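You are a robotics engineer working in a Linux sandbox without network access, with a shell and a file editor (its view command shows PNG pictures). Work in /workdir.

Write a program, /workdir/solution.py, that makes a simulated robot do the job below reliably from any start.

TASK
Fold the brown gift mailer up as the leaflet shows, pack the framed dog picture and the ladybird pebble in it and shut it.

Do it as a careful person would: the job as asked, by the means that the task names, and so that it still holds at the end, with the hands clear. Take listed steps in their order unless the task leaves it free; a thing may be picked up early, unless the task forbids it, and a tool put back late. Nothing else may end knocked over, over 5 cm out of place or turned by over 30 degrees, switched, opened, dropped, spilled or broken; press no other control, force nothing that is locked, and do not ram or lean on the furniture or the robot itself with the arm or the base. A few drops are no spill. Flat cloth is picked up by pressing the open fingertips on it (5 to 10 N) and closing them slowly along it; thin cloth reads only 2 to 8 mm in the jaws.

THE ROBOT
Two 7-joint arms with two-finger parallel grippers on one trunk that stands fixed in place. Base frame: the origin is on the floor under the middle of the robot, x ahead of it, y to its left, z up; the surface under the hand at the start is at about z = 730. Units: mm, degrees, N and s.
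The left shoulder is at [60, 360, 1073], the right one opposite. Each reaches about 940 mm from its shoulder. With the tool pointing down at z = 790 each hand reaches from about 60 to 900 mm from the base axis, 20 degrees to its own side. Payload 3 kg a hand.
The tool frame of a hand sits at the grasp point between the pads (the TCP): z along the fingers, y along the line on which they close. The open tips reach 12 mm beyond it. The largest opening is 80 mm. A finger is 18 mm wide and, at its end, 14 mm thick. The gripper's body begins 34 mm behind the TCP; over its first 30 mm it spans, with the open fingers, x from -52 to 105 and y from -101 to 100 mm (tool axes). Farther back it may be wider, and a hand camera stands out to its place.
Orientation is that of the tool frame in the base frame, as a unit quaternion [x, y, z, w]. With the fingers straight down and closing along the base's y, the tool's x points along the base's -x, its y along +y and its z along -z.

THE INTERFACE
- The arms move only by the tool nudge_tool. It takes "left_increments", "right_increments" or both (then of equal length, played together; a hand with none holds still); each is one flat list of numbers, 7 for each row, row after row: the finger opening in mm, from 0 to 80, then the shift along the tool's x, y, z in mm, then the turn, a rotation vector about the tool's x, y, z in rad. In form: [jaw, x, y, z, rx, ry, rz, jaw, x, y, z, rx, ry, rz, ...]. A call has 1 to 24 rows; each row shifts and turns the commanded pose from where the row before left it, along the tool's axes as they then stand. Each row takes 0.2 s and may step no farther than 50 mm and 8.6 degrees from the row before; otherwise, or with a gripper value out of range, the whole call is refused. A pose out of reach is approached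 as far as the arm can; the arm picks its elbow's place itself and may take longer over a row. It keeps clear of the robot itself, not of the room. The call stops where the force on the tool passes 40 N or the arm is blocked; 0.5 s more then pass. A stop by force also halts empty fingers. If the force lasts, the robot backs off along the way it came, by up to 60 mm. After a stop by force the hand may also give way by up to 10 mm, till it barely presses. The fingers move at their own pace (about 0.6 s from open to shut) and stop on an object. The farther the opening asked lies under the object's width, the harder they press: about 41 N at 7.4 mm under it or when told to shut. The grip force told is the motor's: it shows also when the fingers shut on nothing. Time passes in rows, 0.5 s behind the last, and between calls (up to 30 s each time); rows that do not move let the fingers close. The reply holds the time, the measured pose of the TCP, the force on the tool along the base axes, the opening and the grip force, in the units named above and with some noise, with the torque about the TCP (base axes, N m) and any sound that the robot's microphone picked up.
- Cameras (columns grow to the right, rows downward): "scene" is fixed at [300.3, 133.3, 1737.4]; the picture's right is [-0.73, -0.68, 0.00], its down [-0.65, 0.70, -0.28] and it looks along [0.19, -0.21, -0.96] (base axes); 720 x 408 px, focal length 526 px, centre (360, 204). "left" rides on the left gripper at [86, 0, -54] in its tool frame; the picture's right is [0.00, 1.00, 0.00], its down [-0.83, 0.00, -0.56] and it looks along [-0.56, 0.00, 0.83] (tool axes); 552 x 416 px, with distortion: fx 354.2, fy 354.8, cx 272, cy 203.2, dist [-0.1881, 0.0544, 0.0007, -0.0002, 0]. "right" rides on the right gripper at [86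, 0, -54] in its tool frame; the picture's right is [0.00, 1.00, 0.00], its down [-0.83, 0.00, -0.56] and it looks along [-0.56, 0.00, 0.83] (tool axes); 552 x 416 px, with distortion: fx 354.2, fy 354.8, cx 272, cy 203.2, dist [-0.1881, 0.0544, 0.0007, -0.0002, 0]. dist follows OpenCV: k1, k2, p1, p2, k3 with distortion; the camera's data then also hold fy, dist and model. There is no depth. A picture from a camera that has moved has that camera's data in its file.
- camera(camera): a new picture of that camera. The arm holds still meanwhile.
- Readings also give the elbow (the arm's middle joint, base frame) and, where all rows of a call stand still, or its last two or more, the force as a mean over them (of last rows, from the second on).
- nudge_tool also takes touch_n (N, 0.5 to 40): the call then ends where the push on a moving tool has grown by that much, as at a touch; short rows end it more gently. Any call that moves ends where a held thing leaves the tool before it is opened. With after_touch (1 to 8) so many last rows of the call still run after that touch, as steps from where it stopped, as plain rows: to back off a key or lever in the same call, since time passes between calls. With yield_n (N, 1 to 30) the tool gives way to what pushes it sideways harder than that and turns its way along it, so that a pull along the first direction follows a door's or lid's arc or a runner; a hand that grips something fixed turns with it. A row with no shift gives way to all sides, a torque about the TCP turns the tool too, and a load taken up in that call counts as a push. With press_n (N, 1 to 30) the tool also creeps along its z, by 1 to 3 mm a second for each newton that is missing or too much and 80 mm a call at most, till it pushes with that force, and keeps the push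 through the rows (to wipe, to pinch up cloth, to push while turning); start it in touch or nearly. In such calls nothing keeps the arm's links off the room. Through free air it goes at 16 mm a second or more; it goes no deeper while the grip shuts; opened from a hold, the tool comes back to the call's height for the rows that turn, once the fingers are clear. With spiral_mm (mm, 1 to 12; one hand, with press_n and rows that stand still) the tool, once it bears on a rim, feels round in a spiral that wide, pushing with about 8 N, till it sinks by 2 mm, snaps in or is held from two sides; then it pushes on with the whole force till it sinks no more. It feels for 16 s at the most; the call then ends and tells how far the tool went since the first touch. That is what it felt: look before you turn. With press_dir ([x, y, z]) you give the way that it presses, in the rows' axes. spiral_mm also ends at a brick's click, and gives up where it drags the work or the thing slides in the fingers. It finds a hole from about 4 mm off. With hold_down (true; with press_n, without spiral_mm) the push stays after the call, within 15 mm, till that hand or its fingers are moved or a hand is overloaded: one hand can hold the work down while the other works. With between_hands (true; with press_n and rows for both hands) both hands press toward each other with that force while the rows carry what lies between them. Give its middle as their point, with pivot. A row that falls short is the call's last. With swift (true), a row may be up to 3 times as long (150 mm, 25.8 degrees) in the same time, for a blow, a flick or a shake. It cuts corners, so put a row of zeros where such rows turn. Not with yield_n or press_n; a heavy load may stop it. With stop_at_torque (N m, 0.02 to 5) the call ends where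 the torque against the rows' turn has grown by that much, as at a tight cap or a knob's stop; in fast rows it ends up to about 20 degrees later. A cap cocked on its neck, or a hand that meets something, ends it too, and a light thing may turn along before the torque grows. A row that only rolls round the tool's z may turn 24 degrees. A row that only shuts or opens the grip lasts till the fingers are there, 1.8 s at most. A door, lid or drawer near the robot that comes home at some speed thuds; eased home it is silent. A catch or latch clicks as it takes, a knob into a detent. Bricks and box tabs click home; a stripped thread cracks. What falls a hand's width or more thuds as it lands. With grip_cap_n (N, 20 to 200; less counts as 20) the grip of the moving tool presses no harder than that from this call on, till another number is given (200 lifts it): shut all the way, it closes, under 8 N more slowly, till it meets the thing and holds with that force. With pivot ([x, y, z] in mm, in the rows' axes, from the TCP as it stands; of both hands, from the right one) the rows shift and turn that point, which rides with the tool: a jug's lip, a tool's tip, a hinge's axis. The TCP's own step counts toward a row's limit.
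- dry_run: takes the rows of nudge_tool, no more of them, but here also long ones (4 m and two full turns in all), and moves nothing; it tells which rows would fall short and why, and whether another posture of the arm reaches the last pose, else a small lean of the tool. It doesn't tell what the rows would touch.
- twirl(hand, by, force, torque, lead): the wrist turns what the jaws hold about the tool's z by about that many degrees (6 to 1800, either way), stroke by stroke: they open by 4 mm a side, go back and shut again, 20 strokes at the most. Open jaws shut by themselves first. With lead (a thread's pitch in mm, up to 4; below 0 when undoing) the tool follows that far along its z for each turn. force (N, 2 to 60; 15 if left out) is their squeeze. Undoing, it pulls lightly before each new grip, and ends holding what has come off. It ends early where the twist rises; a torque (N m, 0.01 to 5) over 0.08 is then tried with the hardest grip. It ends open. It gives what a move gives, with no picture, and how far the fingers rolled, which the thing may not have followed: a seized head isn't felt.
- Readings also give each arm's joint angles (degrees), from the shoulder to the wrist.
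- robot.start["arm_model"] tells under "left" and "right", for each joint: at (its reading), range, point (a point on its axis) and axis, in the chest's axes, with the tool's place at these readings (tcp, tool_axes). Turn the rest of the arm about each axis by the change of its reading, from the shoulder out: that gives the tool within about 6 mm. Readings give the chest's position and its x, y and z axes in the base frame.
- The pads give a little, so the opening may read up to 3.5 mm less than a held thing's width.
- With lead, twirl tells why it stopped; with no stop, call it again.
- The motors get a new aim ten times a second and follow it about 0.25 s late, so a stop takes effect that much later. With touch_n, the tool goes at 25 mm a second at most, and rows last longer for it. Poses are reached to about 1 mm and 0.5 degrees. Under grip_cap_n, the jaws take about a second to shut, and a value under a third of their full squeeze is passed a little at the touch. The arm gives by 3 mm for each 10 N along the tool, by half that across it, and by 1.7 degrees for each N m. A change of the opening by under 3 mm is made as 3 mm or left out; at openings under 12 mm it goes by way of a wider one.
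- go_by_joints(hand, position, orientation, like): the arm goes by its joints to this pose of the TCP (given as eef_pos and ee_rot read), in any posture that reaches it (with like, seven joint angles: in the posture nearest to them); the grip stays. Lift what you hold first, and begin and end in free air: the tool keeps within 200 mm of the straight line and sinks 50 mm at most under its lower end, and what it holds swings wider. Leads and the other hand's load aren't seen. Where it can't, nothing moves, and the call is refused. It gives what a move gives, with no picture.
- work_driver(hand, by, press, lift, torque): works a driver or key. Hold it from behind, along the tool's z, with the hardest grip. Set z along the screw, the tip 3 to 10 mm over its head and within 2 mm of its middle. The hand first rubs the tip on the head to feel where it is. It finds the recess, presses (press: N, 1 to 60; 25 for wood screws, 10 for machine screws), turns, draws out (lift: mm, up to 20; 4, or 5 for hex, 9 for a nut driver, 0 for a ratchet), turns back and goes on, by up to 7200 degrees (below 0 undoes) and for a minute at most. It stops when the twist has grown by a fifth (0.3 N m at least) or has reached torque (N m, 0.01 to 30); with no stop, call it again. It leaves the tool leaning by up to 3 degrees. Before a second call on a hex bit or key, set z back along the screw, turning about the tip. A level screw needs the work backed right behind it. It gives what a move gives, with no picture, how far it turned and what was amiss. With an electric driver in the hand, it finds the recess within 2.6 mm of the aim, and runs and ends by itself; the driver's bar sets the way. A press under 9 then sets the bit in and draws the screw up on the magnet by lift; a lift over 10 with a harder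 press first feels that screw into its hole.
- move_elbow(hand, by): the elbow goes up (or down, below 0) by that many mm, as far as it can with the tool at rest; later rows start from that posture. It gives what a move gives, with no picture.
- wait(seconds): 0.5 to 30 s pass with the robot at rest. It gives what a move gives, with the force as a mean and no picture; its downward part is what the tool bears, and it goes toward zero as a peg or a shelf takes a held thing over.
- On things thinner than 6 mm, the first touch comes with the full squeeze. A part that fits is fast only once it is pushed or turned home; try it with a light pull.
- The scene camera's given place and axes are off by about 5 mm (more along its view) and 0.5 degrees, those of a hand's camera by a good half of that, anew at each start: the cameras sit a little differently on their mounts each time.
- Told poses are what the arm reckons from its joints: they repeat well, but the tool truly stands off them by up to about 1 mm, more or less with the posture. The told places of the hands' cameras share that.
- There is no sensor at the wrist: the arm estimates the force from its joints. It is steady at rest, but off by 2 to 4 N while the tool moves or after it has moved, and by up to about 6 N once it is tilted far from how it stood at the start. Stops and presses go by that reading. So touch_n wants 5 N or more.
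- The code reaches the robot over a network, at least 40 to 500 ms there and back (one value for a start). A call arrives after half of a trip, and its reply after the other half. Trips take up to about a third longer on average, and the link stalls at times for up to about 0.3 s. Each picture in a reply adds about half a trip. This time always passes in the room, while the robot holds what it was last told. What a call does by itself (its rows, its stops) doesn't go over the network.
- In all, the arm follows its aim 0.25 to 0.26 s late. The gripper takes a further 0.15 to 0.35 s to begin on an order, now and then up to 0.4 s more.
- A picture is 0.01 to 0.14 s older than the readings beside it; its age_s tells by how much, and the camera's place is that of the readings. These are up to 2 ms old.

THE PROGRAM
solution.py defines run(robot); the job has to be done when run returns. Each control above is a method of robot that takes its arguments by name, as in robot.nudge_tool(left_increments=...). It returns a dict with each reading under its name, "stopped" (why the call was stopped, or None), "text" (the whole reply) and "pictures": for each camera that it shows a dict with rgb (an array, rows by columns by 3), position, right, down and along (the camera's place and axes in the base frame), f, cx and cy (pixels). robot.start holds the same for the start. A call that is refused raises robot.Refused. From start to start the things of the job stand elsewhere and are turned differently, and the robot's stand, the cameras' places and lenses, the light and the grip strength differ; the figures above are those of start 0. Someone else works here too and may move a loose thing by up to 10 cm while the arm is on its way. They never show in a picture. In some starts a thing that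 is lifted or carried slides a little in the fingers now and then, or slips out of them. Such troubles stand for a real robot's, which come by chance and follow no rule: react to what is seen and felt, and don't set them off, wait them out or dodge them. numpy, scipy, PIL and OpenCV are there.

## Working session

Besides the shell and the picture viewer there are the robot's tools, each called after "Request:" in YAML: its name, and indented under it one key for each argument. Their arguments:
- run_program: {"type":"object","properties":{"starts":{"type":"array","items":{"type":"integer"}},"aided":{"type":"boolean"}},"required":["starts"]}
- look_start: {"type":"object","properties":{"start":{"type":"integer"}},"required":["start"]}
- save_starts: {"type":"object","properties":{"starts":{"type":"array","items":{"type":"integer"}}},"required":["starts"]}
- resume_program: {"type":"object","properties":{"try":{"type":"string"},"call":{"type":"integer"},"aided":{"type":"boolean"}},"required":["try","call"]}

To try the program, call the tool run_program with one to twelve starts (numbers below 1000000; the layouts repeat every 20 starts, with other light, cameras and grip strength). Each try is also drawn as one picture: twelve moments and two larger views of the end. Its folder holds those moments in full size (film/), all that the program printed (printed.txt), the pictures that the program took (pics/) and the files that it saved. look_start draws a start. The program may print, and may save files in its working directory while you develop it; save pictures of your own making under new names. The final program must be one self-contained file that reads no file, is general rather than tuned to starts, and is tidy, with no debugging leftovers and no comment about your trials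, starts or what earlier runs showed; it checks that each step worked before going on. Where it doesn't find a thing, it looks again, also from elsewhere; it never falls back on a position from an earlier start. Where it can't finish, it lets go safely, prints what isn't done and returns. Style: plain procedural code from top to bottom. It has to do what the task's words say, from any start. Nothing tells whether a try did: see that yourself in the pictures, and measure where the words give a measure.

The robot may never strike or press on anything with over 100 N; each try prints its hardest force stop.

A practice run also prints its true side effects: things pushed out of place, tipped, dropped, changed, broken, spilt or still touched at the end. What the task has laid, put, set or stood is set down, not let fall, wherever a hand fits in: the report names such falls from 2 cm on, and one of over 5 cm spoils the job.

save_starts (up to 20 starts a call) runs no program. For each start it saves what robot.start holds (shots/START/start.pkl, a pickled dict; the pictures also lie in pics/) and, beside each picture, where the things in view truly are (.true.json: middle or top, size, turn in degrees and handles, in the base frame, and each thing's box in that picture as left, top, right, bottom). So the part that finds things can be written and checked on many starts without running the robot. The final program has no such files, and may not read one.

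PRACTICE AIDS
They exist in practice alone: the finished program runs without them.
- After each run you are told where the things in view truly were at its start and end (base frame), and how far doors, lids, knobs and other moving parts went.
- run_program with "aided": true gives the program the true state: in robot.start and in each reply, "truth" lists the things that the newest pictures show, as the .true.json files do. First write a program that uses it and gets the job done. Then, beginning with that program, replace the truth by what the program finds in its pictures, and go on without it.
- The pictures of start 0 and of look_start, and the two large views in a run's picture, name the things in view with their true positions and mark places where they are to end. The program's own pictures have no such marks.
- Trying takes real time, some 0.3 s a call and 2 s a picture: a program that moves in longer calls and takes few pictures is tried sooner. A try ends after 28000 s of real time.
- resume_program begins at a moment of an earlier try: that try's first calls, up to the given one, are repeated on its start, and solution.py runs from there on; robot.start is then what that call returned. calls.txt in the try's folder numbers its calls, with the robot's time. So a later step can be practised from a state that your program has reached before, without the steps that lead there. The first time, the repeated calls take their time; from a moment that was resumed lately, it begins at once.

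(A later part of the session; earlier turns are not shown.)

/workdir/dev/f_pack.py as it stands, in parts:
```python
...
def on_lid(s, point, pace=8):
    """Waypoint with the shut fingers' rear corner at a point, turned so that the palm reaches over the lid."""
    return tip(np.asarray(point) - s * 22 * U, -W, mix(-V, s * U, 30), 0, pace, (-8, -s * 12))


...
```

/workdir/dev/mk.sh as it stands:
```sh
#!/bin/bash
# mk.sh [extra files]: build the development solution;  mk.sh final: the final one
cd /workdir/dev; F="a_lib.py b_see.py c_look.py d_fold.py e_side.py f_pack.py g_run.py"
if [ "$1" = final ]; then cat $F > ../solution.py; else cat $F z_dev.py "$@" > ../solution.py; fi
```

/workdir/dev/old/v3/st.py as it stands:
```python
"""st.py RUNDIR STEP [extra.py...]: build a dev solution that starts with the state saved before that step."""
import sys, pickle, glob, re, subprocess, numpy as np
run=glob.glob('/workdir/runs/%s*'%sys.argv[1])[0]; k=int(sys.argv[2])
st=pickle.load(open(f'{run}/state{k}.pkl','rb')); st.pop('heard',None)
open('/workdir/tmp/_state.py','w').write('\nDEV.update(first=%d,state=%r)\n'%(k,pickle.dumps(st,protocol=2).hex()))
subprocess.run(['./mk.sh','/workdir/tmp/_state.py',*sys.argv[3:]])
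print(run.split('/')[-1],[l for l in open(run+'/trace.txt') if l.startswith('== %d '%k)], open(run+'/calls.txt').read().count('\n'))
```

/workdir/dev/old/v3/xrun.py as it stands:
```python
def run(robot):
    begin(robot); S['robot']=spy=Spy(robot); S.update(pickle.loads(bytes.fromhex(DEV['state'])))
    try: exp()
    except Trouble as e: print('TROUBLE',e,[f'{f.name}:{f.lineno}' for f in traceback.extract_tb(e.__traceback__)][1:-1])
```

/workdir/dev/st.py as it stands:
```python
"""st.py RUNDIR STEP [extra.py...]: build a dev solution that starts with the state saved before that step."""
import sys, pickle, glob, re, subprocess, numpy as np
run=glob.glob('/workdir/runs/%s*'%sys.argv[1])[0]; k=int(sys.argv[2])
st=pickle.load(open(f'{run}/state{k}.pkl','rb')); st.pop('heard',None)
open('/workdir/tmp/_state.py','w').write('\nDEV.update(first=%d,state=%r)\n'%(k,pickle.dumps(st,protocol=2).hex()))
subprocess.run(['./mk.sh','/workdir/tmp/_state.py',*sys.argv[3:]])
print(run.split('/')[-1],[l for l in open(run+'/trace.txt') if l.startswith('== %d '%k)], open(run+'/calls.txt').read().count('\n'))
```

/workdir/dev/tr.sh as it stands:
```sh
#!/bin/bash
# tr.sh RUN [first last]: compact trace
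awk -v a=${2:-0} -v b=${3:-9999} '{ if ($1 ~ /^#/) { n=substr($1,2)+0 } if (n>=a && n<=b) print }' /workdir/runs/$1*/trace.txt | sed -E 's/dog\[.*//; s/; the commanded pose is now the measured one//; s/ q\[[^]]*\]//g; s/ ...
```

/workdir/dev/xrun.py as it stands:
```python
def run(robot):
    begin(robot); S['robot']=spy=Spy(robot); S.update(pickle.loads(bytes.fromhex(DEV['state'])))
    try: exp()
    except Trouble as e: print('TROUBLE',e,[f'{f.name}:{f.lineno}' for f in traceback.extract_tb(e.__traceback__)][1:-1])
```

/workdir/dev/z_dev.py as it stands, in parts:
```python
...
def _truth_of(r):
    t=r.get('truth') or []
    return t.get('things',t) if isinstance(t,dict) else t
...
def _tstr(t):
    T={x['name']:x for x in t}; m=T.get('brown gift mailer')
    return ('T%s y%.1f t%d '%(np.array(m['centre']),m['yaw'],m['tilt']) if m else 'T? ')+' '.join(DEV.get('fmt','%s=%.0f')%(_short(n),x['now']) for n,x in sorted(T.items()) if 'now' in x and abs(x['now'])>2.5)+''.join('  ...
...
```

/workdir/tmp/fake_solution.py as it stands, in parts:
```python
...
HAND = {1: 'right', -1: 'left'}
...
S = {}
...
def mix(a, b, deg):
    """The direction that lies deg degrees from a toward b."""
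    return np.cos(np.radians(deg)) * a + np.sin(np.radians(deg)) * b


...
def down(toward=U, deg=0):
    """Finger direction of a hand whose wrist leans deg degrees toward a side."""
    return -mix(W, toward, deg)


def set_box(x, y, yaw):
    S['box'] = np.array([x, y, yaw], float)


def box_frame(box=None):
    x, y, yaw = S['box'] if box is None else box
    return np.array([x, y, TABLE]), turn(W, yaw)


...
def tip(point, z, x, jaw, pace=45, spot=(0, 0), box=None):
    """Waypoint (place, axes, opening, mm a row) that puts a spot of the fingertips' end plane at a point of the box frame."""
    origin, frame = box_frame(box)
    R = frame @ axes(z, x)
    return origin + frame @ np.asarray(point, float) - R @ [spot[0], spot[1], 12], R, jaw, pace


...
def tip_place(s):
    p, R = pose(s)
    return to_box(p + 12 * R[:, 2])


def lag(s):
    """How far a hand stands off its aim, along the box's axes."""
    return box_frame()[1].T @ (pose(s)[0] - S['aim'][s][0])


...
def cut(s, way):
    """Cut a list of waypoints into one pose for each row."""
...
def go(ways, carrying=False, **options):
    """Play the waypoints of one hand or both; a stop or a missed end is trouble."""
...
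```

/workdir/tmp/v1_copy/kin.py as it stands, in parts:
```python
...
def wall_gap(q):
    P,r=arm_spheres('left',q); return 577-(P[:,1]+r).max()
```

```bash
cd /workdir/dev; cat > /workdir/tmp/elb2.py <<'EOF'
import re,sys,glob,numpy as np
sys.path.insert(0,'/workdir/dev')
from kin import *
run=glob.glob('/workdir/runs/%s*'%sys.argv[1])[0]
for l in open(run+'/trace.txt'):
    m=re.search(r'\|l tip([^|]*) F.* q\[([^\]]*)\]',l)
    if m and int(sys.argv[2])<=int(l.split()[0][1:])<=int(sys.argv[3]):
        q=np.array(m.group(2).split(),float); print(l.split()[0],l.split()[3][:50],m.group(1),round(577-wall_gap(q)),q)
EOF
python3 /workdir/tmp/elb2.py 058_start115 240 262; W=250 ./tr.sh 058_start115 316 345;  W=250 ./tr.sh 058_start101 88 112
```

```text
#241 pack:1126>locate:561>retire:534 [-224.7 -8. 319.4] 507 [ 20. -26.  -4. 147.   8.  57. -78.]
#244 pack:1134>fetch:1121>pick:623 [-381.7 122. 84.3] 465 [  10.   21.  -11.  134.    9.   26. -108.]
#246 pack:1134>fetch:1121>pick:630 [-382.9 122.1 38.9] 463 [   8.   27.   -8.  132.   12.   21. -109.]
#247 pack:1134>fetch:1121>pick:632 [-385.1 121. 4.4] 463 [   7.   32.   -7.  131.   12.   17. -109.]
#248 pack:1134>fetch:1121>pick:634 [-385. 121. 19.] 459 [   9.   30.   -9.  131.   14.   19. -110.]
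#249 pack:1136>lower_into_box:1091 [-165. -34.6 84.7] 430 [ 70.  10. -38. 155.  18.  19.  14.]
#252 pack:1136>lower_into_box:1093 [-26.1 -33.4 84. ] 430 [ 77.  19. -30. 139.  22.  26.  26.]
#253 pack:1136>lower_into_box:1096 [-26.6 -11.4 74.9] 430 [ 74.  23. -29. 136.  24.  26.  23.]
#254 pack:1136>lower_into_box:1097>feel:196 [-26.7 -8.3 21.9] 430 [ 68.  31. -21. 133.  31.  21.  18.]
#255 pack:1144 [ 1.1 -23.5 178.9] 430 [ 82.   8. -37. 135.   8.  39.  38.]
#256 pack:1145>look_into_box:1065 [ 1.4 6.6 199.4] 430 [ 80.   9. -37. 130.   8.  43.  35.]
#258 pack:1145>look_into_box:1071 [-227.1 -19.2 230.4] 574 [ 65. -25. -46. 153. -25.  48.  36.]
#259 fold_tuck:1176>locate:561>retire:533>ready:206 [-224.8 -9.1 319.8] 507 [ 20. -26.  -4. 147.   7.  56. -76.]
#260 fold_tuck:1176>locate:561>retire:534 [-224.8 -9.2 319.8] 507 [ 20. -26.  -4. 147.   7.  56. -77.]
#316 t707 shut_lid:1235>locate:561>retire:534  |r tip[225.1 6.8 319.8] F[2 1 1] o79.7 g0 |l tip[-224.8 -7.7 320.7] F[-1 -2 -1] o79.9 g0  || T[442.  -1. 731.] y-92.0 t0 Lfrontear=89 Linner=90 Lwing=95 Louter=90 Ltop=89 lid=5 Rbackear=89 Rinner=90 Rwin
#317 cam right shut_lid:1235>locate:565 T[442.  -1. 731.] y-92.0 t0 Lfrontear=89 Linner=90 Lwing=95 Louter=90 Ltop=89 lid=5 Rbackear=89 Rinner=90 Rwing=95 Router=90 Rtop=89 tuck=60 
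#318 cam left shut_lid:1235>locate:565 T[442.  -1. 731.] y-92.0 t0 Lfrontear=89 Linner=90 Lwing=95 Louter=90 Ltop=89 lid=5 Rbackear=89 Rinner=90 Rwing=95 Router=90 Rtop=89 tuck=60 
   fit 0.84 [441.5  -1.7 -92. ] lid=5 tuck=62 Rwing=95 Lwing=95 
#319 t711 go_by shut_lid:1242>ready:206  |l tip[-197.3 85.1 144.9] F[-2 -4 -1] o79.9 g0  || T[442.  -1. 731.] y-92.0 t0 back=89 front=90 Lbackear=89 Lfrontear=89 Linner=90 Lwing=95 Louter=90 Ltop=89 lid=5 Rwing=95 Rtop=89 tuck=60 
#320 t714 go_by shut_lid:1243>ready:206  |r tip[150.4 -59.8 239.9] F[2 1 1] o79.7 g0  || T[442.  -1. 731.] y-92.0 t0 back=89 Lbackear=89 Lfrontear=89 Linner=90 Lwing=95 Louter=90 Ltop=89 lid=5 Rfrontear=89 Rwing=95 Rtop=89 tuck=60 
#321 t716 shut_lid:1244  |r tip[-28.5 -6.7 183.3] F[3 1 2] o0.0 g20  || T[442.  -1. 731.] y-92.0 t0 back=89 front=90 Lbackear=89 Lfrontear=89 Linner=90 Lwing=95 Louter=90 Ltop=89 lid=5 Rwing=95 Rtop=89 tuck=61 
#322 t719 shut_lid:1246  |r tip[-28.5 -55.1 106.3] F[0 1 4] o0.0 g21  || T[442.  -1. 731.] y-92.0 t0 back=91 front=90 Lbackear=90 Lfrontear=89 Linner=90 Lwing=95 Louter=90 Ltop=89 lid=38 Rwing=95 Rtop=89 tuck=100 
#323 t721 shut_lid:1247  |l tip[ 2.1 81.1 36. ] F[-2 -3 -1] o56.0 g0  || T[443.  -1. 731.] y-92.0 t0 back=91 front=90 Lbackear=90 Lfrontear=89 Linner=90 Lwing=95 Louter=90 Ltop=89 lid=38 Rbackear=90 Rinner=90 tuck=100 
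#324 t723 shut_lid:1249  |l tip[ 3.1 60.7 37.3] F[ 0 -4 -1] o56.0 g0  || T[443.  -1. 731.] y-92.0 t0 back=91 front=90 Lbackear=90 Linner=90 Lwing=95 Ltop=89 lid=38 Rbackear=90 Rinner=90 Rwing=95 Rtop=89 tuck=100 
#325 t727 shut_lid:1250  |r tip[-29.3 -68.1 57. ] F[1 2 1] o0.0 g0 STOP row 17 (right hand): the force on the tool passed its limit at 40 N (the readings are from after the stop); the commanded pose is || T[443.  -1. 731.] y-92.0 t0 back=90 front=89 
TROUBLE 15 shut the lid call 325 row 17 (right hand): the force on the tool passed its limit at 40 N (the readings are from after the stop); the command ['shut_lid:1250']
#326 cam scene  T[443.  -1. 731.] y-92.0 t0 back=90 front=89 Lfrontear=89 Linner=90 Lwing=95 Louter=90 Ltop=89 lid=64 Rbackear=89 Rinner=90 Rwing=95 tuck=104 
#327 t730 let_go:1278  |r tip[-29.3 -69.6 116. ] F[2 0 3] o30.0 g0  || T[438. -15. 731.] y-97.0 t0 back=91 front=90 Lfrontear=90 Linner=91 Lwing=95 Louter=90 Ltop=89 lid=35 Rbackear=89 Rinner=90 Rwing=95 tuck=90 
#328 t731 let_go:1278  |r tip[-28.5 -68.6 186.5] F[1 1 0] o30.0 g0  || T[438. -16. 731.] y-97.0 t0 back=90 Lfrontear=90 Linner=91 Lwing=95 Louter=90 Ltop=89 lid=32 Rbackear=89 Rinner=90 Rwing=95 Rtop=89 tuck=63 
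#329 t734 let_go:1278  |l tip[-19.2 99.5 78.8] F[-2 -5 -2] o65.9 g0  || T[437. -15. 731.] y-97.0 t0 back=90 Lfrontear=90 Linner=91 Lwing=95 Louter=90 Ltop=89 lid=32 Rbackear=89 Rinner=90 Rwing=95 Rtop=89 tuck=63 
#330 t735 let_go:1278  |l tip[-18.7 98.7 148.1] F[ 0 -3 -3] o65.9 g0  || T[437. -15. 731.] y-97.0 t0 back=90 front=90 Lfrontear=90 Linner=91 Lwing=95 Louter=90 Ltop=89 lid=32 Rbackear=89 Rwing=95 Rtop=89 tuck=63 
#331 t738 go_by shut_lid:1235>locate:561>retire:533>ready:206  |r tip[225. 7.9 320.4] F[1 2 1] o30.0 g0  || T[437. -15. 731.] y-97.0 t0 back=90 Lfrontear=90 Linner=91 Lwing=95 Louter=90 Ltop=89 lid=32 Rbackear=89 Rinner=90 Rwing=95 Rtop=89 tuck=63 
#332 t742 go_by shut_lid:1235>locate:561>retire:533>ready:206  |l tip[-225. -8.2 319.8] F[-2 -2 -1] o65.9 g0  || T[437. -15. 731.] y-97.0 t0 Lfrontear=90 Lwing=95 Louter=90 Ltop=89 lid=32 Rbackear=89 Rfrontear=89 Rinner=90 Rwing=95 Router=90 Rtop=89 
#333 t743 shut_lid:1235>locate:561>retire:534  |r tip[224.7 7.5 320. ] F[2 1 0] o79.7 g0 |l tip[-224.2 -6.7 320.1] F[-1 -3 -1] o79.9 g0  || T[437. -15. 731.] y-97.0 t0 Lfrontear=90 Lwing=95 Louter=90 Ltop=89 lid=32 Rbackear=89 Rfrontear=89 Rinner=90 
#334 cam right shut_lid:1235>locate:565 T[437. -15. 731.] y-97.0 t0 back=90 Lwing=95 Louter=90 Ltop=89 lid=32 Rbackear=89 Rfrontear=89 Rinner=90 Rwing=95 Router=90 Rtop=89 tuck=63 
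#335 cam left shut_lid:1235>locate:565 T[437. -15. 731.] y-97.0 t0 back=90 front=90 Lwing=95 Louter=90 Ltop=89 lid=32 Rinner=90 Rwing=95 Router=90 Rtop=89 tuck=63 
   fit 0.37 [436.4 -16.4 -96.6] lid=15 tuck=62 Rwing=95 Lwing=95 
   fit 0.83 [435.9 -16.1 -97. ] lid=34 tuck=59 Rwing=95 Lwing=95 
#336 t748 go_by shut_lid:1242>ready:206  |l tip[-197.6 85.4 144.3] F[-3 -5 -2] o79.9 g0  || T[437. -15. 731.] y-97.0 t0 back=90 front=90 Lwing=95 Louter=90 Ltop=89 lid=32 Rinner=90 Rwing=95 Router=90 Rtop=89 tuck=63 
#337 t750 go_by shut_lid:1243>ready:206  |r tip[149.5 -60.1 240.1] F[2 2 1] o79.7 g0  || T[437. -15. 731.] y-97.0 t0 back=90 front=90 Lwing=95 Louter=90 Ltop=89 lid=32 Rinner=90 Rwing=95 Router=90 Rtop=89 tuck=63 
#338 t753 shut_lid:1244  |r tip[-27.8 -55.9 150.5] F[2 1 1] o0.0 g20  || T[437. -15. 731.] y-97.0 t0 back=90 front=90 Lwing=95 Louter=90 Ltop=89 lid=32 Rinner=90 Rwing=95 Router=90 Rtop=89 tuck=63 
#339 t755 shut_lid:1246  |r tip[-28.6 -54.6 106.4] F[0 1 2] o0.0 g21  || T[451. -20. 731.] y-99.0 t0 back=90 front=90 Lwing=95 Louter=90 Ltop=89 lid=47 Rinner=90 Rwing=95 Router=90 Rtop=89 tuck=76 
#340 t757 shut_lid:1247  |l tip[ 3.3 80. 37.7] F[-2 -4 -1] o56.0 g0  || T[452. -20. 731.] y-99.0 t0 back=90 front=90 Lwing=95 Louter=90 Ltop=89 lid=47 Rinner=90 Rwing=95 Router=90 Rtop=89 tuck=76 
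#341 t758 shut_lid:1249  |l tip[ 2.4 60.4 37.6] F[-1 -3 -2] o56.0 g0  || T[436. -16. 731.] y-98.0 t0 back=90 front=90 Lwing=95 Louter=90 Ltop=89 lid=40 Rinner=90 Rwing=95 Router=90 Rtop=89 tuck=99 
#342 t764 shut_lid:1250  |r tip[-28. -78.2 17.1] F[2 1 3] o0.0 g21  || T[437. -16. 731.] y-97.0 t0 back=91 front=89 Lwing=95 Louter=90 Ltop=88 lid=88 Rinner=91 Rwing=95 Router=90 Rtop=89 tuck=91 
#343 t765 shut_lid:1250  |r tip[-28.1 -78.4 13.9] F[1 2 3] o0.0 g20  || T[437. -16. 731.] y-97.0 t0 back=91 front=89 Lwing=95 Louter=90 Ltop=88 lid=90 Rinner=91 Rwing=95 Router=90 Rtop=89 tuck=89 
#344 t768 wait shut_lid:1251>pause:215   || T[437. -16. 731.] y-97.0 t0 back=91 front=89 Lwing=95 Louter=90 Ltop=88 lid=90 Rinner=91 Rwing=95 Router=90 Rtop=89 tuck=89 
#345 t772 shut_lid:1252  |r tip[199.6 -40.5 160.2] F[0 1 0] o79.8 g0  || T[437. -16. 731.] y-97.0 t0 back=91 front=89 Lwing=95 Louter=90 Ltop=88 lid=90 Rinner=91 Rwing=95 Router=90 Rtop=89 tuck=89 
#88 cam left crease_back:876>locate:565 T[437.   3. 732.] y-89.0 t0  
   fit 0.90 [437.    3.1 -89.1] front=76 back=77 
#89 t211 go_by crease_back:878>hold_side:825>ready:206  |r tip[179.9 -0.1 109.9] F[-1 1 1] o79.7 g0  || T[437.   3. 732.] y-89.0 t0 back=77 front=75 
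#90 t214 crease_back:878>hold_side:826  |r tip[179.5 0.2 2.8] F[ 4 -5 22] o59.8 g0  || T[437.   3. 731.] y-90.0 t0 back=77 front=75 
#91 t218 go_by crease_back:881>ready:206  |l tip[-182.2 156. 228.8] F[0 2 0] o80.0 g0  || T[437.   3. 732.] y-90.0 t0 back=77 front=75 
#92 t220 crease_back:882  |l tip[-41.4 156.4 169.4] F[ 0 2 -1] o0.0 g26  || T[437.   3. 732.] y-90.0 t0 back=77 front=75 
#93 t226 crease_back:884  |l tip[-42. -35.3 88.8] F[-1 0 2] o0.0 g25  || T[437.   3. 731.] y-89.0 t0 back=135 front=75 lid=5 
#94 t228 crease_back:884  |l tip[-41.9 -2. 47.1] F[-1 3 2] o0.0 g24 STOP row 5 (right hand): the force on the tool passed its limit at 40 N (the readings are from after the stop); the commanded pose is  || T[438.   3. 731.] y-91.0 t0 back=140 front=7
TROUBLE 5 crease the back wall call 94 row 5 (right hand): the force on the tool passed its limit at 40 N (the readings are from after the stop); the commande ['crease_back:884']
#95 cam scene  T[438.   3. 731.] y-91.0 t0 back=140 front=74 Lbackear=-8 lid=16 Rbackear=-8 
#96 t231 let_go:1278  |r tip[179.8 1.4 63.1] F[ 1 -1 0] o69.8 g0  || T[438.   3. 731.] y-91.0 t0 back=141 front=74 Lbackear=-9 lid=15 Rbackear=-9 
#97 t233 let_go:1278  |r tip[180. 1.1 132.8] F[1 1 1] o69.8 g0  || T[438.   3. 731.] y-91.0 t0 back=141 front=74 Lbackear=-10 lid=15 
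#98 t236 let_go:1278  |l tip[-42. 13.5 103.1] F[-1 1 -3] o30.1 g0  || T[419.  18. 744.] y-89.0 t13 back=101 front=74 lid=9 
#99 t237 let_go:1278  |l tip[-42.1 13.3 174.2] F[ 0 1 -1] o30.1 g0  || T[418.  18. 731.] y-88.0 t0 back=94 front=74 lid=8 
#100 t239 go_by crease_back:876>locate:561>retire:533>ready:206  |r tip[225.1 -0.3 320.2] F[ 0 -1 0] o69.8 g0  || T[417.  18. 731.] y-88.0 t0 back=94 front=74 lid=8 
#101 t243 go_by crease_back:876>locate:561>retire:533>ready:206  |l tip[-225.5 6.2 320.5] F[-1 0 -2] o30.1 g0  || T[416.  19. 731.] y-88.0 t0 lid=8 
#102 t244 crease_back:876>locate:561>retire:534  |r tip[225.1 -0.3 319.3] F[ 1 -1 -1] o79.7 g0 |l tip[-224.7 7.2 319.8] F[ 0 2 -1] o80.0 g0  || T[416.  19. 731.] y-88.0 t0 lid=8 
#103 cam right crease_back:876>locate:565 T[416.  19. 731.] y-88.0 t0 lid=8 
#104 cam left crease_back:876>locate:565 T[416.  19. 731.] y-88.0 t0 lid=8 
   fit 0.73 [415.7  18.7 -87.3] front=75 back=83 lid=7 
#105 t249 crease_back:877>place_mailer:799>grab_front:775  |r tip[ 39.8 -60.8 73.9] F[1 0 1] o59.8 g0  || T[416.  19. 731.] y-88.0 t0 back=83 front=74 lid=8 
#106 t252 crease_back:877>place_mailer:799>grab_front:777  |r tip[ 40.4 -50.6 23.9] F[0 0 2] o2.6 g32  || T[417.  18. 732.] y-88.0 t0 back=79 front=90 lid=7 
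#107 t253 crease_back:877>place_mailer:799>grab_front:778  |r tip[ 40.4 -50.5 23.9] F[0 0 1] o2.6 g32  || T[417.  18. 732.] y-88.0 t0 back=79 front=90 lid=7 
#108 t259 crease_back:877>place_mailer:804  |r tip[ 41.2 -59.6 153.6] F[0 0 1] o59.8 g0  || T[441.   0. 731.] y-90.0 t0 back=77 front=76 lid=7 
#109 t260 go_by crease_back:877>place_mailer:805>locate:561>retire:533>ready:206  |r tip[224.8 -0.3 320. ] F[0 0 0] o59.8 g0  || T[441.   0. 731.] y-90.0 t0 lid=7 
#110 t262 crease_back:877>place_mailer:805>locate:561>retire:534  |r tip[225. 0.9 320.1] F[0 0 1] o79.7 g0 |l tip[-224.3 0.2 319.6] F[-1 1 -2] o80.0 g0  || T[441.   0. 731.] y-90.0 t0 lid=7 
#111 cam right crease_back:877>place_mailer:805>locate:565 T[441.   0. 731.] y-90.0 t0 lid=7 
#112 cam left crease_back:877>place_mailer:805>locate:565 T[441.   0. 731.] y-90.0 t0 lid=7 
   fit 0.92 [440.5  -0.  -89.5] front=76 back=77 lid=7 
```

```bash
cd /workdir/runs/058_start115; ls pics | tail -12; ls film; grep -n "^32[45]" calls.txt | cut -c1-600; for k in 100 101 103 107 110 114 115; do grep -h "shut_lid:12[45][0689] " ../058_start$k/trace.txt | sed -E 's/ q\[[^]]*\]//g; s/\|\| (T[^t]*t[0-9]+).* (lid=[0-9]+).*(tuck=[0-9]+).*/\1 \2 \3/' | cut -c1-200; done; grep -h "crease_back:884 " ../058_start*/trace.txt | sed -E 's/ q\[[^]]*\]//g' | cut -c1-200
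```

```text
374_scene.json
374_scene.png
382_right.json
382_right.png
383_left.json
383_left.png
399_right.json
399_right.png
400_left.json
400_left.png
401_scene.json
401_scene.png
00_0s.png
01_39s.png
02_71s.png
03_113s.png
04_148s.png
05_212s.png
06_263s.png
07_368s.png
08_458s.png
09_632s.png
10_727s.png
11_785s.png
324:324 723.0 s nudge_tool
325:325 726.9 s nudge_tool
#338 t706 nudge shut_lid:1246  |r tip[-27.8 -55.6 106.2] F[2 0 5] o0.0 g23  T[445.  -2. 731.] y-89.0 t0 lid=37 tuck=100
#340 t709 nudge shut_lid:1249  |l tip[ 2.8 60.1 37.9] F[ 0 1 -1] o55.9 g0  T[444.  -2. 731.] y-89.0 t0 lid=35 tuck=101
#341 t714 nudge shut_lid:1250  |r tip[-28.6 -78.4 16.8] F[ 0 -1 4] o0.0 g23  T[444.  -2. 731.] y-89.0 t0 lid=89 tuck=91
#342 t715 nudge shut_lid:1250  |r tip[-28.3 -78.3 14. ] F[1 0 6] o0.0 g23  T[444.  -2. 731.] y-89.0 t0 lid=90 tuck=89
#355 t877 nudge shut_lid:1246  |r tip[-27.6 -55.8 106.2] F[2 2 3] o0.0 g24  T[447.   1. 731.] y-90.0 t0 lid=36 tuck=100
#357 t881 nudge shut_lid:1249  |l tip[ 2.3 60.1 36.7] F[ 1 1 -1] o56.0 g0  T[447.   1. 731.] y-90.0 t0 lid=36 tuck=101
#358 t886 nudge shut_lid:1250  |r tip[-28.2 -79.3 17.3] F[-1 1 1] o0.0 g25  T[447.   1. 731.] y-90.0 t0 lid=88 tuck=91
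#359 t888 nudge shut_lid:1250  |r tip[-27.8 -79. 14. ] F[0 1 2] o0.0 g25  T[447.   1. 731.] y-90.0 t0 lid=90 tuck=89
#381 t786 nudge shut_lid:1246  |r tip[-27.6 -55.3 106. ] F[ 2 -1 4] o0.0 g21  T[443.   0. 731.] y-91.0 t0 lid=37 tuck=101
#383 t790 nudge shut_lid:1249  |l tip[ 2.4 60.2 37.3] F[2 3 1] o55.7 g0  T[444.   0. 731.] y-91.0 t0 lid=37 tuck=100
#384 t795 nudge shut_lid:1250  |r tip[-27.8 -79. 16.8] F[0 0 3] o0.0 g21  T[444.   0. 731.] y-91.0 t0 lid=88 tuck=91
#385 t796 nudge shut_lid:1250  |r tip[-27.5 -78.9 13.8] F[0 0 1] o0.0 g21  T[444.   0. 731.] y-91.0 t0 lid=90 tuck=90
#346 t766 nudge shut_lid:1246  |r tip[-28.3 -55.6 106.2] F[0 0 1] o0.0 g29  T[445.  -1. 731.] y-91.0 t0 lid=40 tuck=98
#348 t770 nudge shut_lid:1249  |l tip[ 2.8 61.3 37.2] F[1 0 1] o55.9 g0  T[446.  -1. 731.] y-91.0 t0 lid=40 tuck=98
#349 t775 nudge shut_lid:1250  |r tip[-28.5 -79.2 16.8] F[1 0 4] o0.0 g28  T[445.  -1. 731.] y-90.0 t0 lid=88 tuck=91
#350 t776 nudge shut_lid:1250  |r tip[-28.4 -79.1 13.8] F[1 0 4] o0.0 g28  T[445.  -1. 731.] y-90.0 t0 lid=90 tuck=89
#344 t756 nudge shut_lid:1246  |r tip[-27.4 -56.3 105.3] F[2 1 4] o0.0 g24  T[442.  -1. 731.] y-91.0 t0 lid=40 tuck=99
#346 t759 nudge shut_lid:1249  |l tip[ 2.7 61.3 37.2] F[0 3 1] o56.0 g0  T[444.  -1. 731.] y-91.0 t0 lid=39 tuck=98
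#347 t764 nudge shut_lid:1250  |r tip[-27.6 -79.2 16.5] F[1 0 1] o0.0 g24  T[444.  -1. 731.] y-90.0 t0 lid=88 tuck=91
#348 t766 nudge shut_lid:1250  |r tip[-27.7 -78.7 13.9] F[1 1 4] o0.0 g24  T[444.  -1. 731.] y-90.0 t0 lid=90 tuck=90
#354 t799 nudge shut_lid:1246  |r tip[-28.1 -55. 105.5] F[ 1 -1 2] o0.0 g24  T[475.   3. 731.] y-91.0 t0 lid=40 tuck=99
#356 t804 nudge shut_lid:1249  |l tip[ 3.1 61. 36.8] F[-1 0 -3] o55.9 g0  T[476.   3. 731.] y-91.0 t0 lid=40 tuck=98
#357 t809 nudge shut_lid:1250  |r tip[-28.1 -77.8 16.5] F[1 0 1] o0.0 g25  T[475.   3. 731.] y-90.0 t0 lid=89 tuck=91
#358 t810 nudge shut_lid:1250  |r tip[-28.4 -77.5 14. ] F[2 0 3] o0.0 g24  T[475.   3. 731.] y-90.0 t0 lid=90 tuck=89
#322 t719 nudge shut_lid:1246  |r tip[-28.5 -55.1 106.3] F[0 1 4] o0.0 g21  T[442.  -1. 731.] y-92.0 t0 lid=38 tuck=100
#324 t723 nudge shut_lid:1249  |l tip[ 3.1 60.7 37.3] F[ 0 -4 -1] o56.0 g0  T[443.  -1. 731.] y-92.0 t0 lid=38 tuck=100
#325 t727 nudge shut_lid:1250  |r tip[-29.3 -68.1 57. ] F[1 2 1] o0.0 g0 STOP stopped in row 17 (right hand): the force on the tool passed its limit at 40 N (the readings are from after the stop); the
#339 t755 nudge shut_lid:1246  |r tip[-28.6 -54.6 106.4] F[0 1 2] o0.0 g21  T[451. -20. 731.] y-99.0 t0 lid=47 tuck=76
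#341 t758 nudge shut_lid:1249  |l tip[ 2.4 60.4 37.6] F[-1 -3 -2] o56.0 g0  T[436. -16. 731.] y-98.0 t0 lid=40 tuck=99
#342 t764 nudge shut_lid:1250  |r tip[-28. -78.2 17.1] F[2 1 3] o0.0 g21  T[437. -16. 731.] y-97.0 t0 lid=88 tuck=91
#343 t765 nudge shut_lid:1250  |r tip[-28.1 -78.4 13.9] F[1 2 3] o0.0 g20  T[437. -16. 731.] y-97.0 t0 lid=90 tuck=89
#99 t199 nudge crease_back:884  |l tip[-43.5 -36. 88.2] F[ 1 -1 1] o0.0 g22  || T[440.  -1. 731.] y-90.0 t0 back=135 front=74 lid=5 dog[470, -394, 738]/180/0 pebble[476, 394, 740]/0/0
#100 t201 nudge crease_back:884  |l tip[-41.8 2. 40.1] F[ 1 -5 15] o0.0 g23  || T[440.  -1. 731.] y-90.0 t0 back=143 front=74 Lbackear=-10 lid=17 Rbackear=-10 dog[470, -394, 738]/180/0 pebble[476, 394
#93 t226 nudge crease_back:884  |l tip[-42. -35.3 88.8] F[-1 0 2] o0.0 g25  || T[437.   3. 731.] y-89.0 t0 back=135 front=75 lid=5 dog[468, -395, 738]/0/0 pebble[471, 395, 740]/-1/0
#94 t228 nudge crease_back:884  |l tip[-41.9 -2. 47.1] F[-1 3 2] o0.0 g24 STOP stopped in row 5 (right hand): the force on the tool passed its limit at 40 N (the readings are from after the stop); the
#117 t281 nudge crease_back:884  |l tip[-43.2 -35.8 87.4] F[-1 1 1] o0.0 g25  || T[441.   0. 731.] y-90.0 t0 back=132 front=76 lid=11 dog[468, -395, 738]/0/0 pebble[471, 395, 740]/-1/0
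#118 t283 nudge crease_back:884  |l tip[-41.2 0.9 42.5] F[-2 -9 24] o0.0 g25  || T[449.  -1. 731.] y-92.0 t0 back=143 front=69 Lbackear=-10 lid=22 Rbackear=-10 dog[468, -395, 738]/0/0 pebble[471, 395,
#120 t251 nudge crease_back:884  |l tip[-42. -36. 86.5] F[1 0 1] o0.0 g21  || T[438.   1. 731.] y-90.0 t0 back=135 front=77 lid=6 dog[474, -397, 738]/-180/0 pebble[475, 396, 740]/-2/0
#121 t252 nudge crease_back:884  |l tip[-40.7 0.3 41.6] F[-2 -9 26] o0.0 g21  || T[442.   1. 731.] y-91.0 t0 back=143 front=74 Lbackear=-11 lid=18 Rbackear=-11 dog[474, -397, 738]/-180/0 pebble[475, 3
#122 t283 nudge crease_back:884  |l tip[-42.8 -36.2 87.7] F[ 1 -2 -1] o0.0 g34  || T[441.   0. 732.] y-90.0 t0 back=135 front=78 lid=6 dog[421, -395, 738]/-1/0 pebble[424, 395, 740]/0/0
#123 t285 nudge crease_back:884  |l tip[-41.4 0.6 42.7] F[-1 -8 23] o0.0 g34  || T[446.   0. 731.] y-91.0 t0 back=143 front=75 Lbackear=-11 lid=19 Rbackear=-11 dog[421, -395, 738]/-1/0 pebble[424, 395
#99 t217 nudge crease_back:884  |l tip[-42.5 -35.8 88. ] F[ 1 -1 1] o0.0 g18  || T[440.   1. 731.] y-90.0 t0 back=135 front=75 lid=5 dog[472, -395, 738]/180/0 pebble[472, 395, 740]/-3/0
#100 t219 nudge crease_back:884  |l tip[-41.2 0.1 41.3] F[-1 -9 22] o0.0 g18  || T[444.   0. 731.] y-91.0 t0 back=143 front=69 Lbackear=-11 lid=21 Rbackear=-11 dog[472, -395, 738]/180/0 pebble[472, 39
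#101 t238 nudge crease_back:884  |l tip[-43.5 -35.7 86.8] F[-2 0 1] o0.0 g32  || T[440.   0. 732.] y-90.0 t0 back=135 front=77 lid=6 dog[420, -395, 738]/0/0 pebble[423, 396, 740]/-2/0
#102 t240 nudge crease_back:884  |l tip[-42. 0.6 42.2] F[ -4 -14 33] o0.0 g32  || T[447.   0. 731.] y-92.0 t0 back=143 front=70 Lbackear=-11 lid=20 Rbackear=-11 dog[420, -395, 738]/0/0 pebble[423, 396
#94 t202 nudge crease_back:884  |l tip[-41.7 -36.5 86.6] F[0 1 2] o0.0 g24  || T[437.   1. 732.] y-90.0 t0 back=136 front=76 lid=6 dog[526, -395, 738]/-179/0 pebble[525, 395, 740]/-2/0
#95 t204 nudge crease_back:884  |l tip[-39.8 -1.3 42.2] F[ -5 -13 28] o0.0 g25  || T[445.   0. 731.] y-92.0 t0 back=144 front=66 Lbackear=-12 lid=22 Rbackear=-12 dog[526, -395, 738]/-179/0 pebble[525,
#115 t255 nudge crease_back:884  |l tip[-42.6 -35.7 87.2] F[-2 -1 0] o0.0 g23  || T[471.   1. 731.] y-89.0 t0 back=135 front=78 lid=6 dog[573, -396, 738]/0/0 pebble[575, 395, 740]/-2/0
#116 t257 nudge crease_back:884  |l tip[-41.2 0.9 42.4] F[-4 -8 19] o0.0 g22  || T[476.   1. 731.] y-91.0 t0 back=143 front=74 Lbackear=-11 lid=19 Rbackear=-11 dog[573, -396, 738]/0/0 pebble[575, 395,
#83 t185 nudge crease_back:884  |l tip[-42.6 -35.5 87.3] F[-1 -1 1] o0.0 g21  || T[439.   1. 731.] y-90.0 t0 back=135 front=73 lid=6 dog[476, -396, 738]/-180/0 pebble[576, 378, 740]/-99/0
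#84 t187 nudge crease_back:884  |l tip[-41.9 0.5 40.6] F[ -2 -11 21] o0.0 g21  || T[441.   1. 731.] y-91.0 t0 back=143 front=69 Lbackear=-11 lid=21 Rbackear=-11 dog[476, -396, 738]/-180/0 pebble[576, 
```

```bash
cd /workdir/dev; cat > /workdir/tmp/e2.py <<'EOF'

DEV['fmt']='%s=%.1f'
def show(tag,s):
    r=S['reply']; M=box_frame()[1]; T={x['name']:x for x in _truth_of(r)}
    f=lambda h:np.round(M.T@r[HAND[h]+'_ft_force']).astype(int)
    print(tag,'tip',tip_place(s),'lag',lag(s),'F',f(s),'M',M.T@r[HAND[s]+'_moment']*10,'other',f(-s),re.findall(r'(?:lid|tuck|front|back)=\S+',_tstr(_truth_of(r))))
def exp():
    set_box(441.5,-1.7,-92.0); s=1; way=[]
    for lid, tuck in ((42, 96), (50, 104), (56, 111), (61, 110), (65, 107)):
        way.append(on_lid(s, 52.5 * V + 60.5 * W + 99.5 * mix(W, -V, lid) + 40 * mix(W, -V, lid + tuck)+ 1.5 * mix(W, -V, lid + tuck - 90)))
    S['aim'][s]=way[0][:3]
    P=cut(s,way[1:] + [on_lid(s, (0, -56, 62), 4), on_lid(s, (0, -57, 52), 4), on_lid(s, (0, -65, 22), 5)])
    go({s:[p+(45,) for p in P[:5]]}); show(5,s)
    for k in range(5,20):
        go({s:[P[k]+(45,)]}); show(k+1,s)
EOF
python3 st.py 058_start115 15 /workdir/tmp/e2.py xrun.py
```

```text
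058_start115 ['== 15 shut the lid from call 315\n'] 352
```

Request:
resume_program:
  try: "058_start115"
  call: 324
  aided: true

```text
start 115: the program ran to its end; ended at 738 s after 16 calls; force stops 0; side effects: gift box back is still touched; gift box lid is still touched; picture: runs/061_start115/film.png
truly, at the start (base frame, mm): brown gift mailer middle [446.0, 128.0, 731.0], turned -88.0 degrees; framed dog picture middle [557.0, -169.0, 738.0], turned -133.0 degrees; brown gift mailer inside top [450.0, 128.0, 733.0], turned -88.0 degrees; ladybird pebble middle [576.0, 378.0, 740.0], turned -99.0 degrees; brown gift mailer right inner wall middle [451.0, -50.0, 731.0], turned to -0.0 degrees (shut 90.0, open 0.0); brown gift mailer right wall top middle [450.0, -18.0, 731.0], turned to -0.0 degrees (shut 90.0, open 0.0); brown gift mailer right outer wall middle [449.0, 15.0, 731.0], turned to -0.0 degrees (shut 90.0, open 0.0); brown gift mailer right back ear middle [528.0, 28.0, 731.0], turned to 0.0 degrees (shut 90.0, open 0.0); brown gift mailer right front ear middle [369.0, 23.0, 731.0], turned to -0.0 degrees (shut 90.0, open 0.0); brown gift mailer right lid wing middle [609.0, 39.0, 731.0], turned to 0.0 degrees (shut 90.0, open 0.0); brown gift mailer left inner wall middle [440.0, 305.0, 731.0], turned to -0.0 degrees (shut 90.0, open 0.0); brown gift mailer left back ear middle [522.0, 232.0, 731.0], turned to 0.0 degrees (shut 90.0, open 0.0); brown gift mailer left wall top middle [441.0, 273.0, 731.0], turned to -0.0 degrees (shut 90.0, open 0.0); brown gift mailer left lid wing middle [603.0, 226.0, 731.0], turned to 0.0 degrees (shut 90.0, open 0.0); brown gift mailer back wall middle [527.0, 130.0, 731.0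], turned to -0.0 degrees (shut 90.0, open 0.0); yellow painted t-shirt middle [746.0, 459.0, 762.0], its own corners (two of the hem, then the upper outer ends) [[667.0, 455.0, 731.0], [739.0, 463.0, 731.0], [795.0, 361.0, 731.0], [691.0, 536.0, 731.0]], the middle of its top edge [830.0, 437.0, 735.0], 20% lying open
truly, at the end (base frame, mm): brown gift mailer middle [442.0, -1.0, 731.0], turned -92.0 degrees; ladybird pebble middle [434.0, 27.0, 743.0], turned -5.0 degrees; brown gift mailer back wall middle [494.0, -2.0, 761.0], turned to 90.5 degrees (shut 90.0, open 0.0); brown gift mailer front wall middle [390.0, 1.0, 761.0], turned to 89.1 degrees (shut 90.0, open 0.0); brown gift mailer tuck flap middle [394.0, 1.0, 776.0], turned to 95.5 degrees (shut 90.0, open 0.0); brown gift mailer lid middle [444.0, -1.0, 796.0], turned to 83.1 degrees (shut 90.0, open 0.0); brown gift mailer left lid wing middle [443.0, 69.0, 775.0], turned to 95.2 degrees (shut 90.0, open 0.0); brown gift mailer left back ear middle [474.0, 78.0, 759.0], turned to 89.4 degrees (shut 90.0, open 0.0); brown gift mailer left inner wall middle [445.0, 76.0, 762.0], turned to 90.4 degrees (shut 90.0, open 0.0); brown gift mailer left outer wall middle [445.0, 83.0, 761.0], turned to 89.5 degrees (shut 90.0, open 0.0); brown gift mailer left wall top middle [445.0, 79.0, 791.0], turned to 88.9 degrees (shut 90.0, open 0.0); brown gift mailer right lid wing middle [439.0, -71.0, 775.0], turned to 94.8 degrees (shut 90.0, open 0.0); brown gift mailer right wall top middle [440.0, -81.0, 791.0], turned to 89.1 degrees (shut 90.0, open 0.0); brown gift mailer right outer wall middle [440.0, -84.0, 761.0], turned to 89.5 degrees (shut 90.0, open 0.0); mailer leaflet middle [847.0, 116.0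, 863.0], turned -97.0 degrees; teal painting smock middle [749.0, -267.0, 754.0], its own corners (two of the hem, then the upper outer ends) [[762.0, -171.0, 735.0], [837.0, -353.0, 733.0], [773.0, -310.0, 738.0], [694.0, -273.0, 733.0]], the middle of its top edge [815.0, -243.0, 731.0], 20% lying open
truly, parts that move: brown gift mailer right inner wall turns from 90 (shut) to 0 (open) degrees: -0 at the start, -0.1 to 107.7 on the way, 90.2 at the end; brown gift mailer right wall top turns from 90 (shut) to 0 (open) degrees: -0 at the start, -0.5 to 99.5 on the way, 89.1 at the end; brown gift mailer right outer wall turns from 90 (shut) to 0 (open) degrees: -0 at the start, -1.7 to 90.4 on the way, 89.5 at the end; brown gift mailer right back ear turns from 90 (shut) to 0 (open) degrees: 0 at the start, -26.4 to 162.4 on the way, 89.4 at the end; brown gift mailer right front ear turns from 90 (shut) to 0 (open) degrees: -0 at the start, -0 to 161 on the way, 89.4 at the end; brown gift mailer right lid wing turns from 90 (shut) to 0 (open) degrees: 0 at the start, -5.8 to 164 on the way, 94.8 at the end; brown gift mailer left inner wall turns from 90 (shut) to 0 (open) degrees: -0 at the start, -0 to 106.6 on the way, 90.4 at the end; brown gift mailer left back ear turns from 90 (shut) to 0 (open) degrees: 0 at the start, -26.4 to 163.6 on the way, 89.4 at the end
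5 tip [-28.4 -53.   78.8] lag [0.  0.4 1.3] F [ 1 -1  4] M [ 0.3  3.6 -0.3] other [ 0 -3 -1] ['back=91.3', 'front=90.2', 'lid=52.0', 'tuck=113.6']
6 tip [-28.5 -54.   74.6] lag [-0.1  0.3  1.1] F [1 0 4] M [-0.7  2.2 -0.7] other [ 0 -2 -1] ['back=91.2', 'front=90.2', 'lid=54.5', 'tuck=113.0']
7 tip [-28.5 -55.7  70.3] lag [-0.2 -0.6  0.8] F [ 2 -4  5] M [ 1.5  2.4 -1.6] other [ 0 -1 -1] ['back=90.8', 'front=90.2', 'lid=57.6', 'tuck=110.7']
8 tip [-28.4 -59.3  64. ] lag [-0.1 -1.7  0.9] F [ 3 -5  5] M [ 1.9  3.9 -0.8] other [-1  0 -1] ['back=90.6', 'front=90.2', 'lid=62.2', 'tuck=106.5']
9 tip [-27.7 -60.7  63.1] lag [0.7 0.7 0.3] F [3 1 2] M [-1.3  4.1  0. ] other [-2 -1  0] ['back=90.8', 'front=90.0', 'lid=61.8', 'tuck=105.8']
10 tip [-28.2 -64.1  63.3] lag [0.2 1.  0.9] F [2 2 3] M [-0.3  3.9  0.4] other [-3 -4 -1] ['back=90.8', 'front=89.3', 'lid=60.4', 'tuck=105.0']
11 tip [-27.5 -68.4  62.5] lag [0.9 0.5 0.5] F [2 2 3] M [-0.6  3.2  0.3] other [-3 -4 -1] ['back=90.9', 'front=88.9', 'lid=60.8', 'tuck=104.6']
12 tip [-27.8 -69.1  60. ] lag [0.6 0.1 1.3] F [ 2 -1  5] M [0.9 1.8 0. ] other [-3 -4 -1] ['back=90.7', 'front=88.7', 'lid=62.6', 'tuck=104.0']
13 tip [-27.9 -69.5  56.8] lag [0.5 0.1 1.5] F [2 0 4] M [-0.2  2.2  0. ] other [-3 -4 -1] ['back=90.3', 'front=88.8', 'lid=65.1', 'tuck=103.5']
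14 tip [-27.9 -70.   53.6] lag [ 0.5 -0.1  1.6] F [ 2 -1  5] M [0.9 3.1 0.5] other [-3 -4 -1] ['back=90.2', 'front=88.9', 'lid=67.2', 'tuck=103.1']
15 tip [-28.3 -71.   48.3] lag [0.1 0.  0.6] F [ 2 -1  3] M [0.1 3.1 0.1] other [-3 -4 -1] ['back=90.3', 'front=88.9', 'lid=70.5', 'tuck=102.2']
16 tip [-29.  -71.7  44.8] lag [-0.6  0.5  1.4] F [2 0 4] M [-0.   3.  -0.4] other [-3 -4 -1] ['back=90.3', 'front=89.0', 'lid=72.6', 'tuck=101.5']
17 tip [-28.3 -73.7  39.7] lag [ 0.  -0.3  0.6] F [1 0 4] M [1.7 2.5 0.1] other [-3 -4 -1] ['back=90.4', 'front=89.0', 'lid=75.5', 'tuck=100.2']
18 tip [-28.5 -74.5  35.7] lag [-0.1  0.1  0.8] F [0 1 3] M [-0.1  1.   0.5] other [-3 -4 -1] ['back=90.4', 'front=89.1', 'lid=78.1', 'tuck=98.8']
19 tip [-28.9 -75.5  31.6] lag [-0.5  0.2  1. ] F [2 1 4] M [-0.2  2.5 -0.3] other [-3 -4 -1] ['back=90.4', 'front=89.1', 'lid=80.3', 'tuck=97.5']
20 tip [-28.3 -76.9  26.6] lag [ 0.1 -0.1  0.3] F [3 2 2] M [-0.4  2.8  0.2] other [-3 -5 -1] ['back=90.5', 'front=89.1', 'lid=83.1', 'tuck=95.5']
```

```bash
cd /workdir/dev; cat > /workdir/tmp/e2.py <<'EOF'

DEV['fmt']='%s=%.1f'
def show(tag,s):
    r=S['reply']; M=box_frame()[1]; T={x['name']:x for x in _truth_of(r)}
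    f=lambda h:np.round(M.T@r[HAND[h]+'_ft_force']).astype(int)
    print(tag,tip_place(s),'F',f(s),f(-s),*re.findall(r'(?:lid|tuck|front)=\S+',_tstr(_truth_of(r))))
def on_lid(s, point, lean=0, pace=8):
    return tip(np.asarray(point) - s * 22 * U, down(s*U,lean), mix(-V, s * U, 30), 0, pace, (-8, -s * 12))
def exp():
    set_box(441.5,-1.7,-92.0); s=1; way=[]
    for lid, tuck, lean in ((42, 96,0), (50, 104,3), (56, 111,6), (61, 110,6), (65, 107,6)):
        way.append(on_lid(s, 52.5 * V + 60.5 * W + 99.5 * mix(W, -V, lid) + 40 * mix(W, -V, lid + tuck)+ 1.5 * mix(W, -V, lid + tuck - 90),lean))
    S['aim'][s]=way[0][:3]
    P=cut(s,way[1:] + [on_lid(s, (0, -57, 63), 6,4), on_lid(s, (0, -58, 52), 6,4), on_lid(s, (0, -65, 22), 0,5), on_lid(s, (0, -65, 13), 0,2)])
    for k in range(len(P)):
        go({s:[P[k]+(45,)]})
        if k<16 or k%3==0: show(k+1,s)
EOF
python3 st.py 058_start115 15 /workdir/tmp/e2.py xrun.py
```

```text
058_start115 ['== 15 shut the lid from call 315\n'] 352
```

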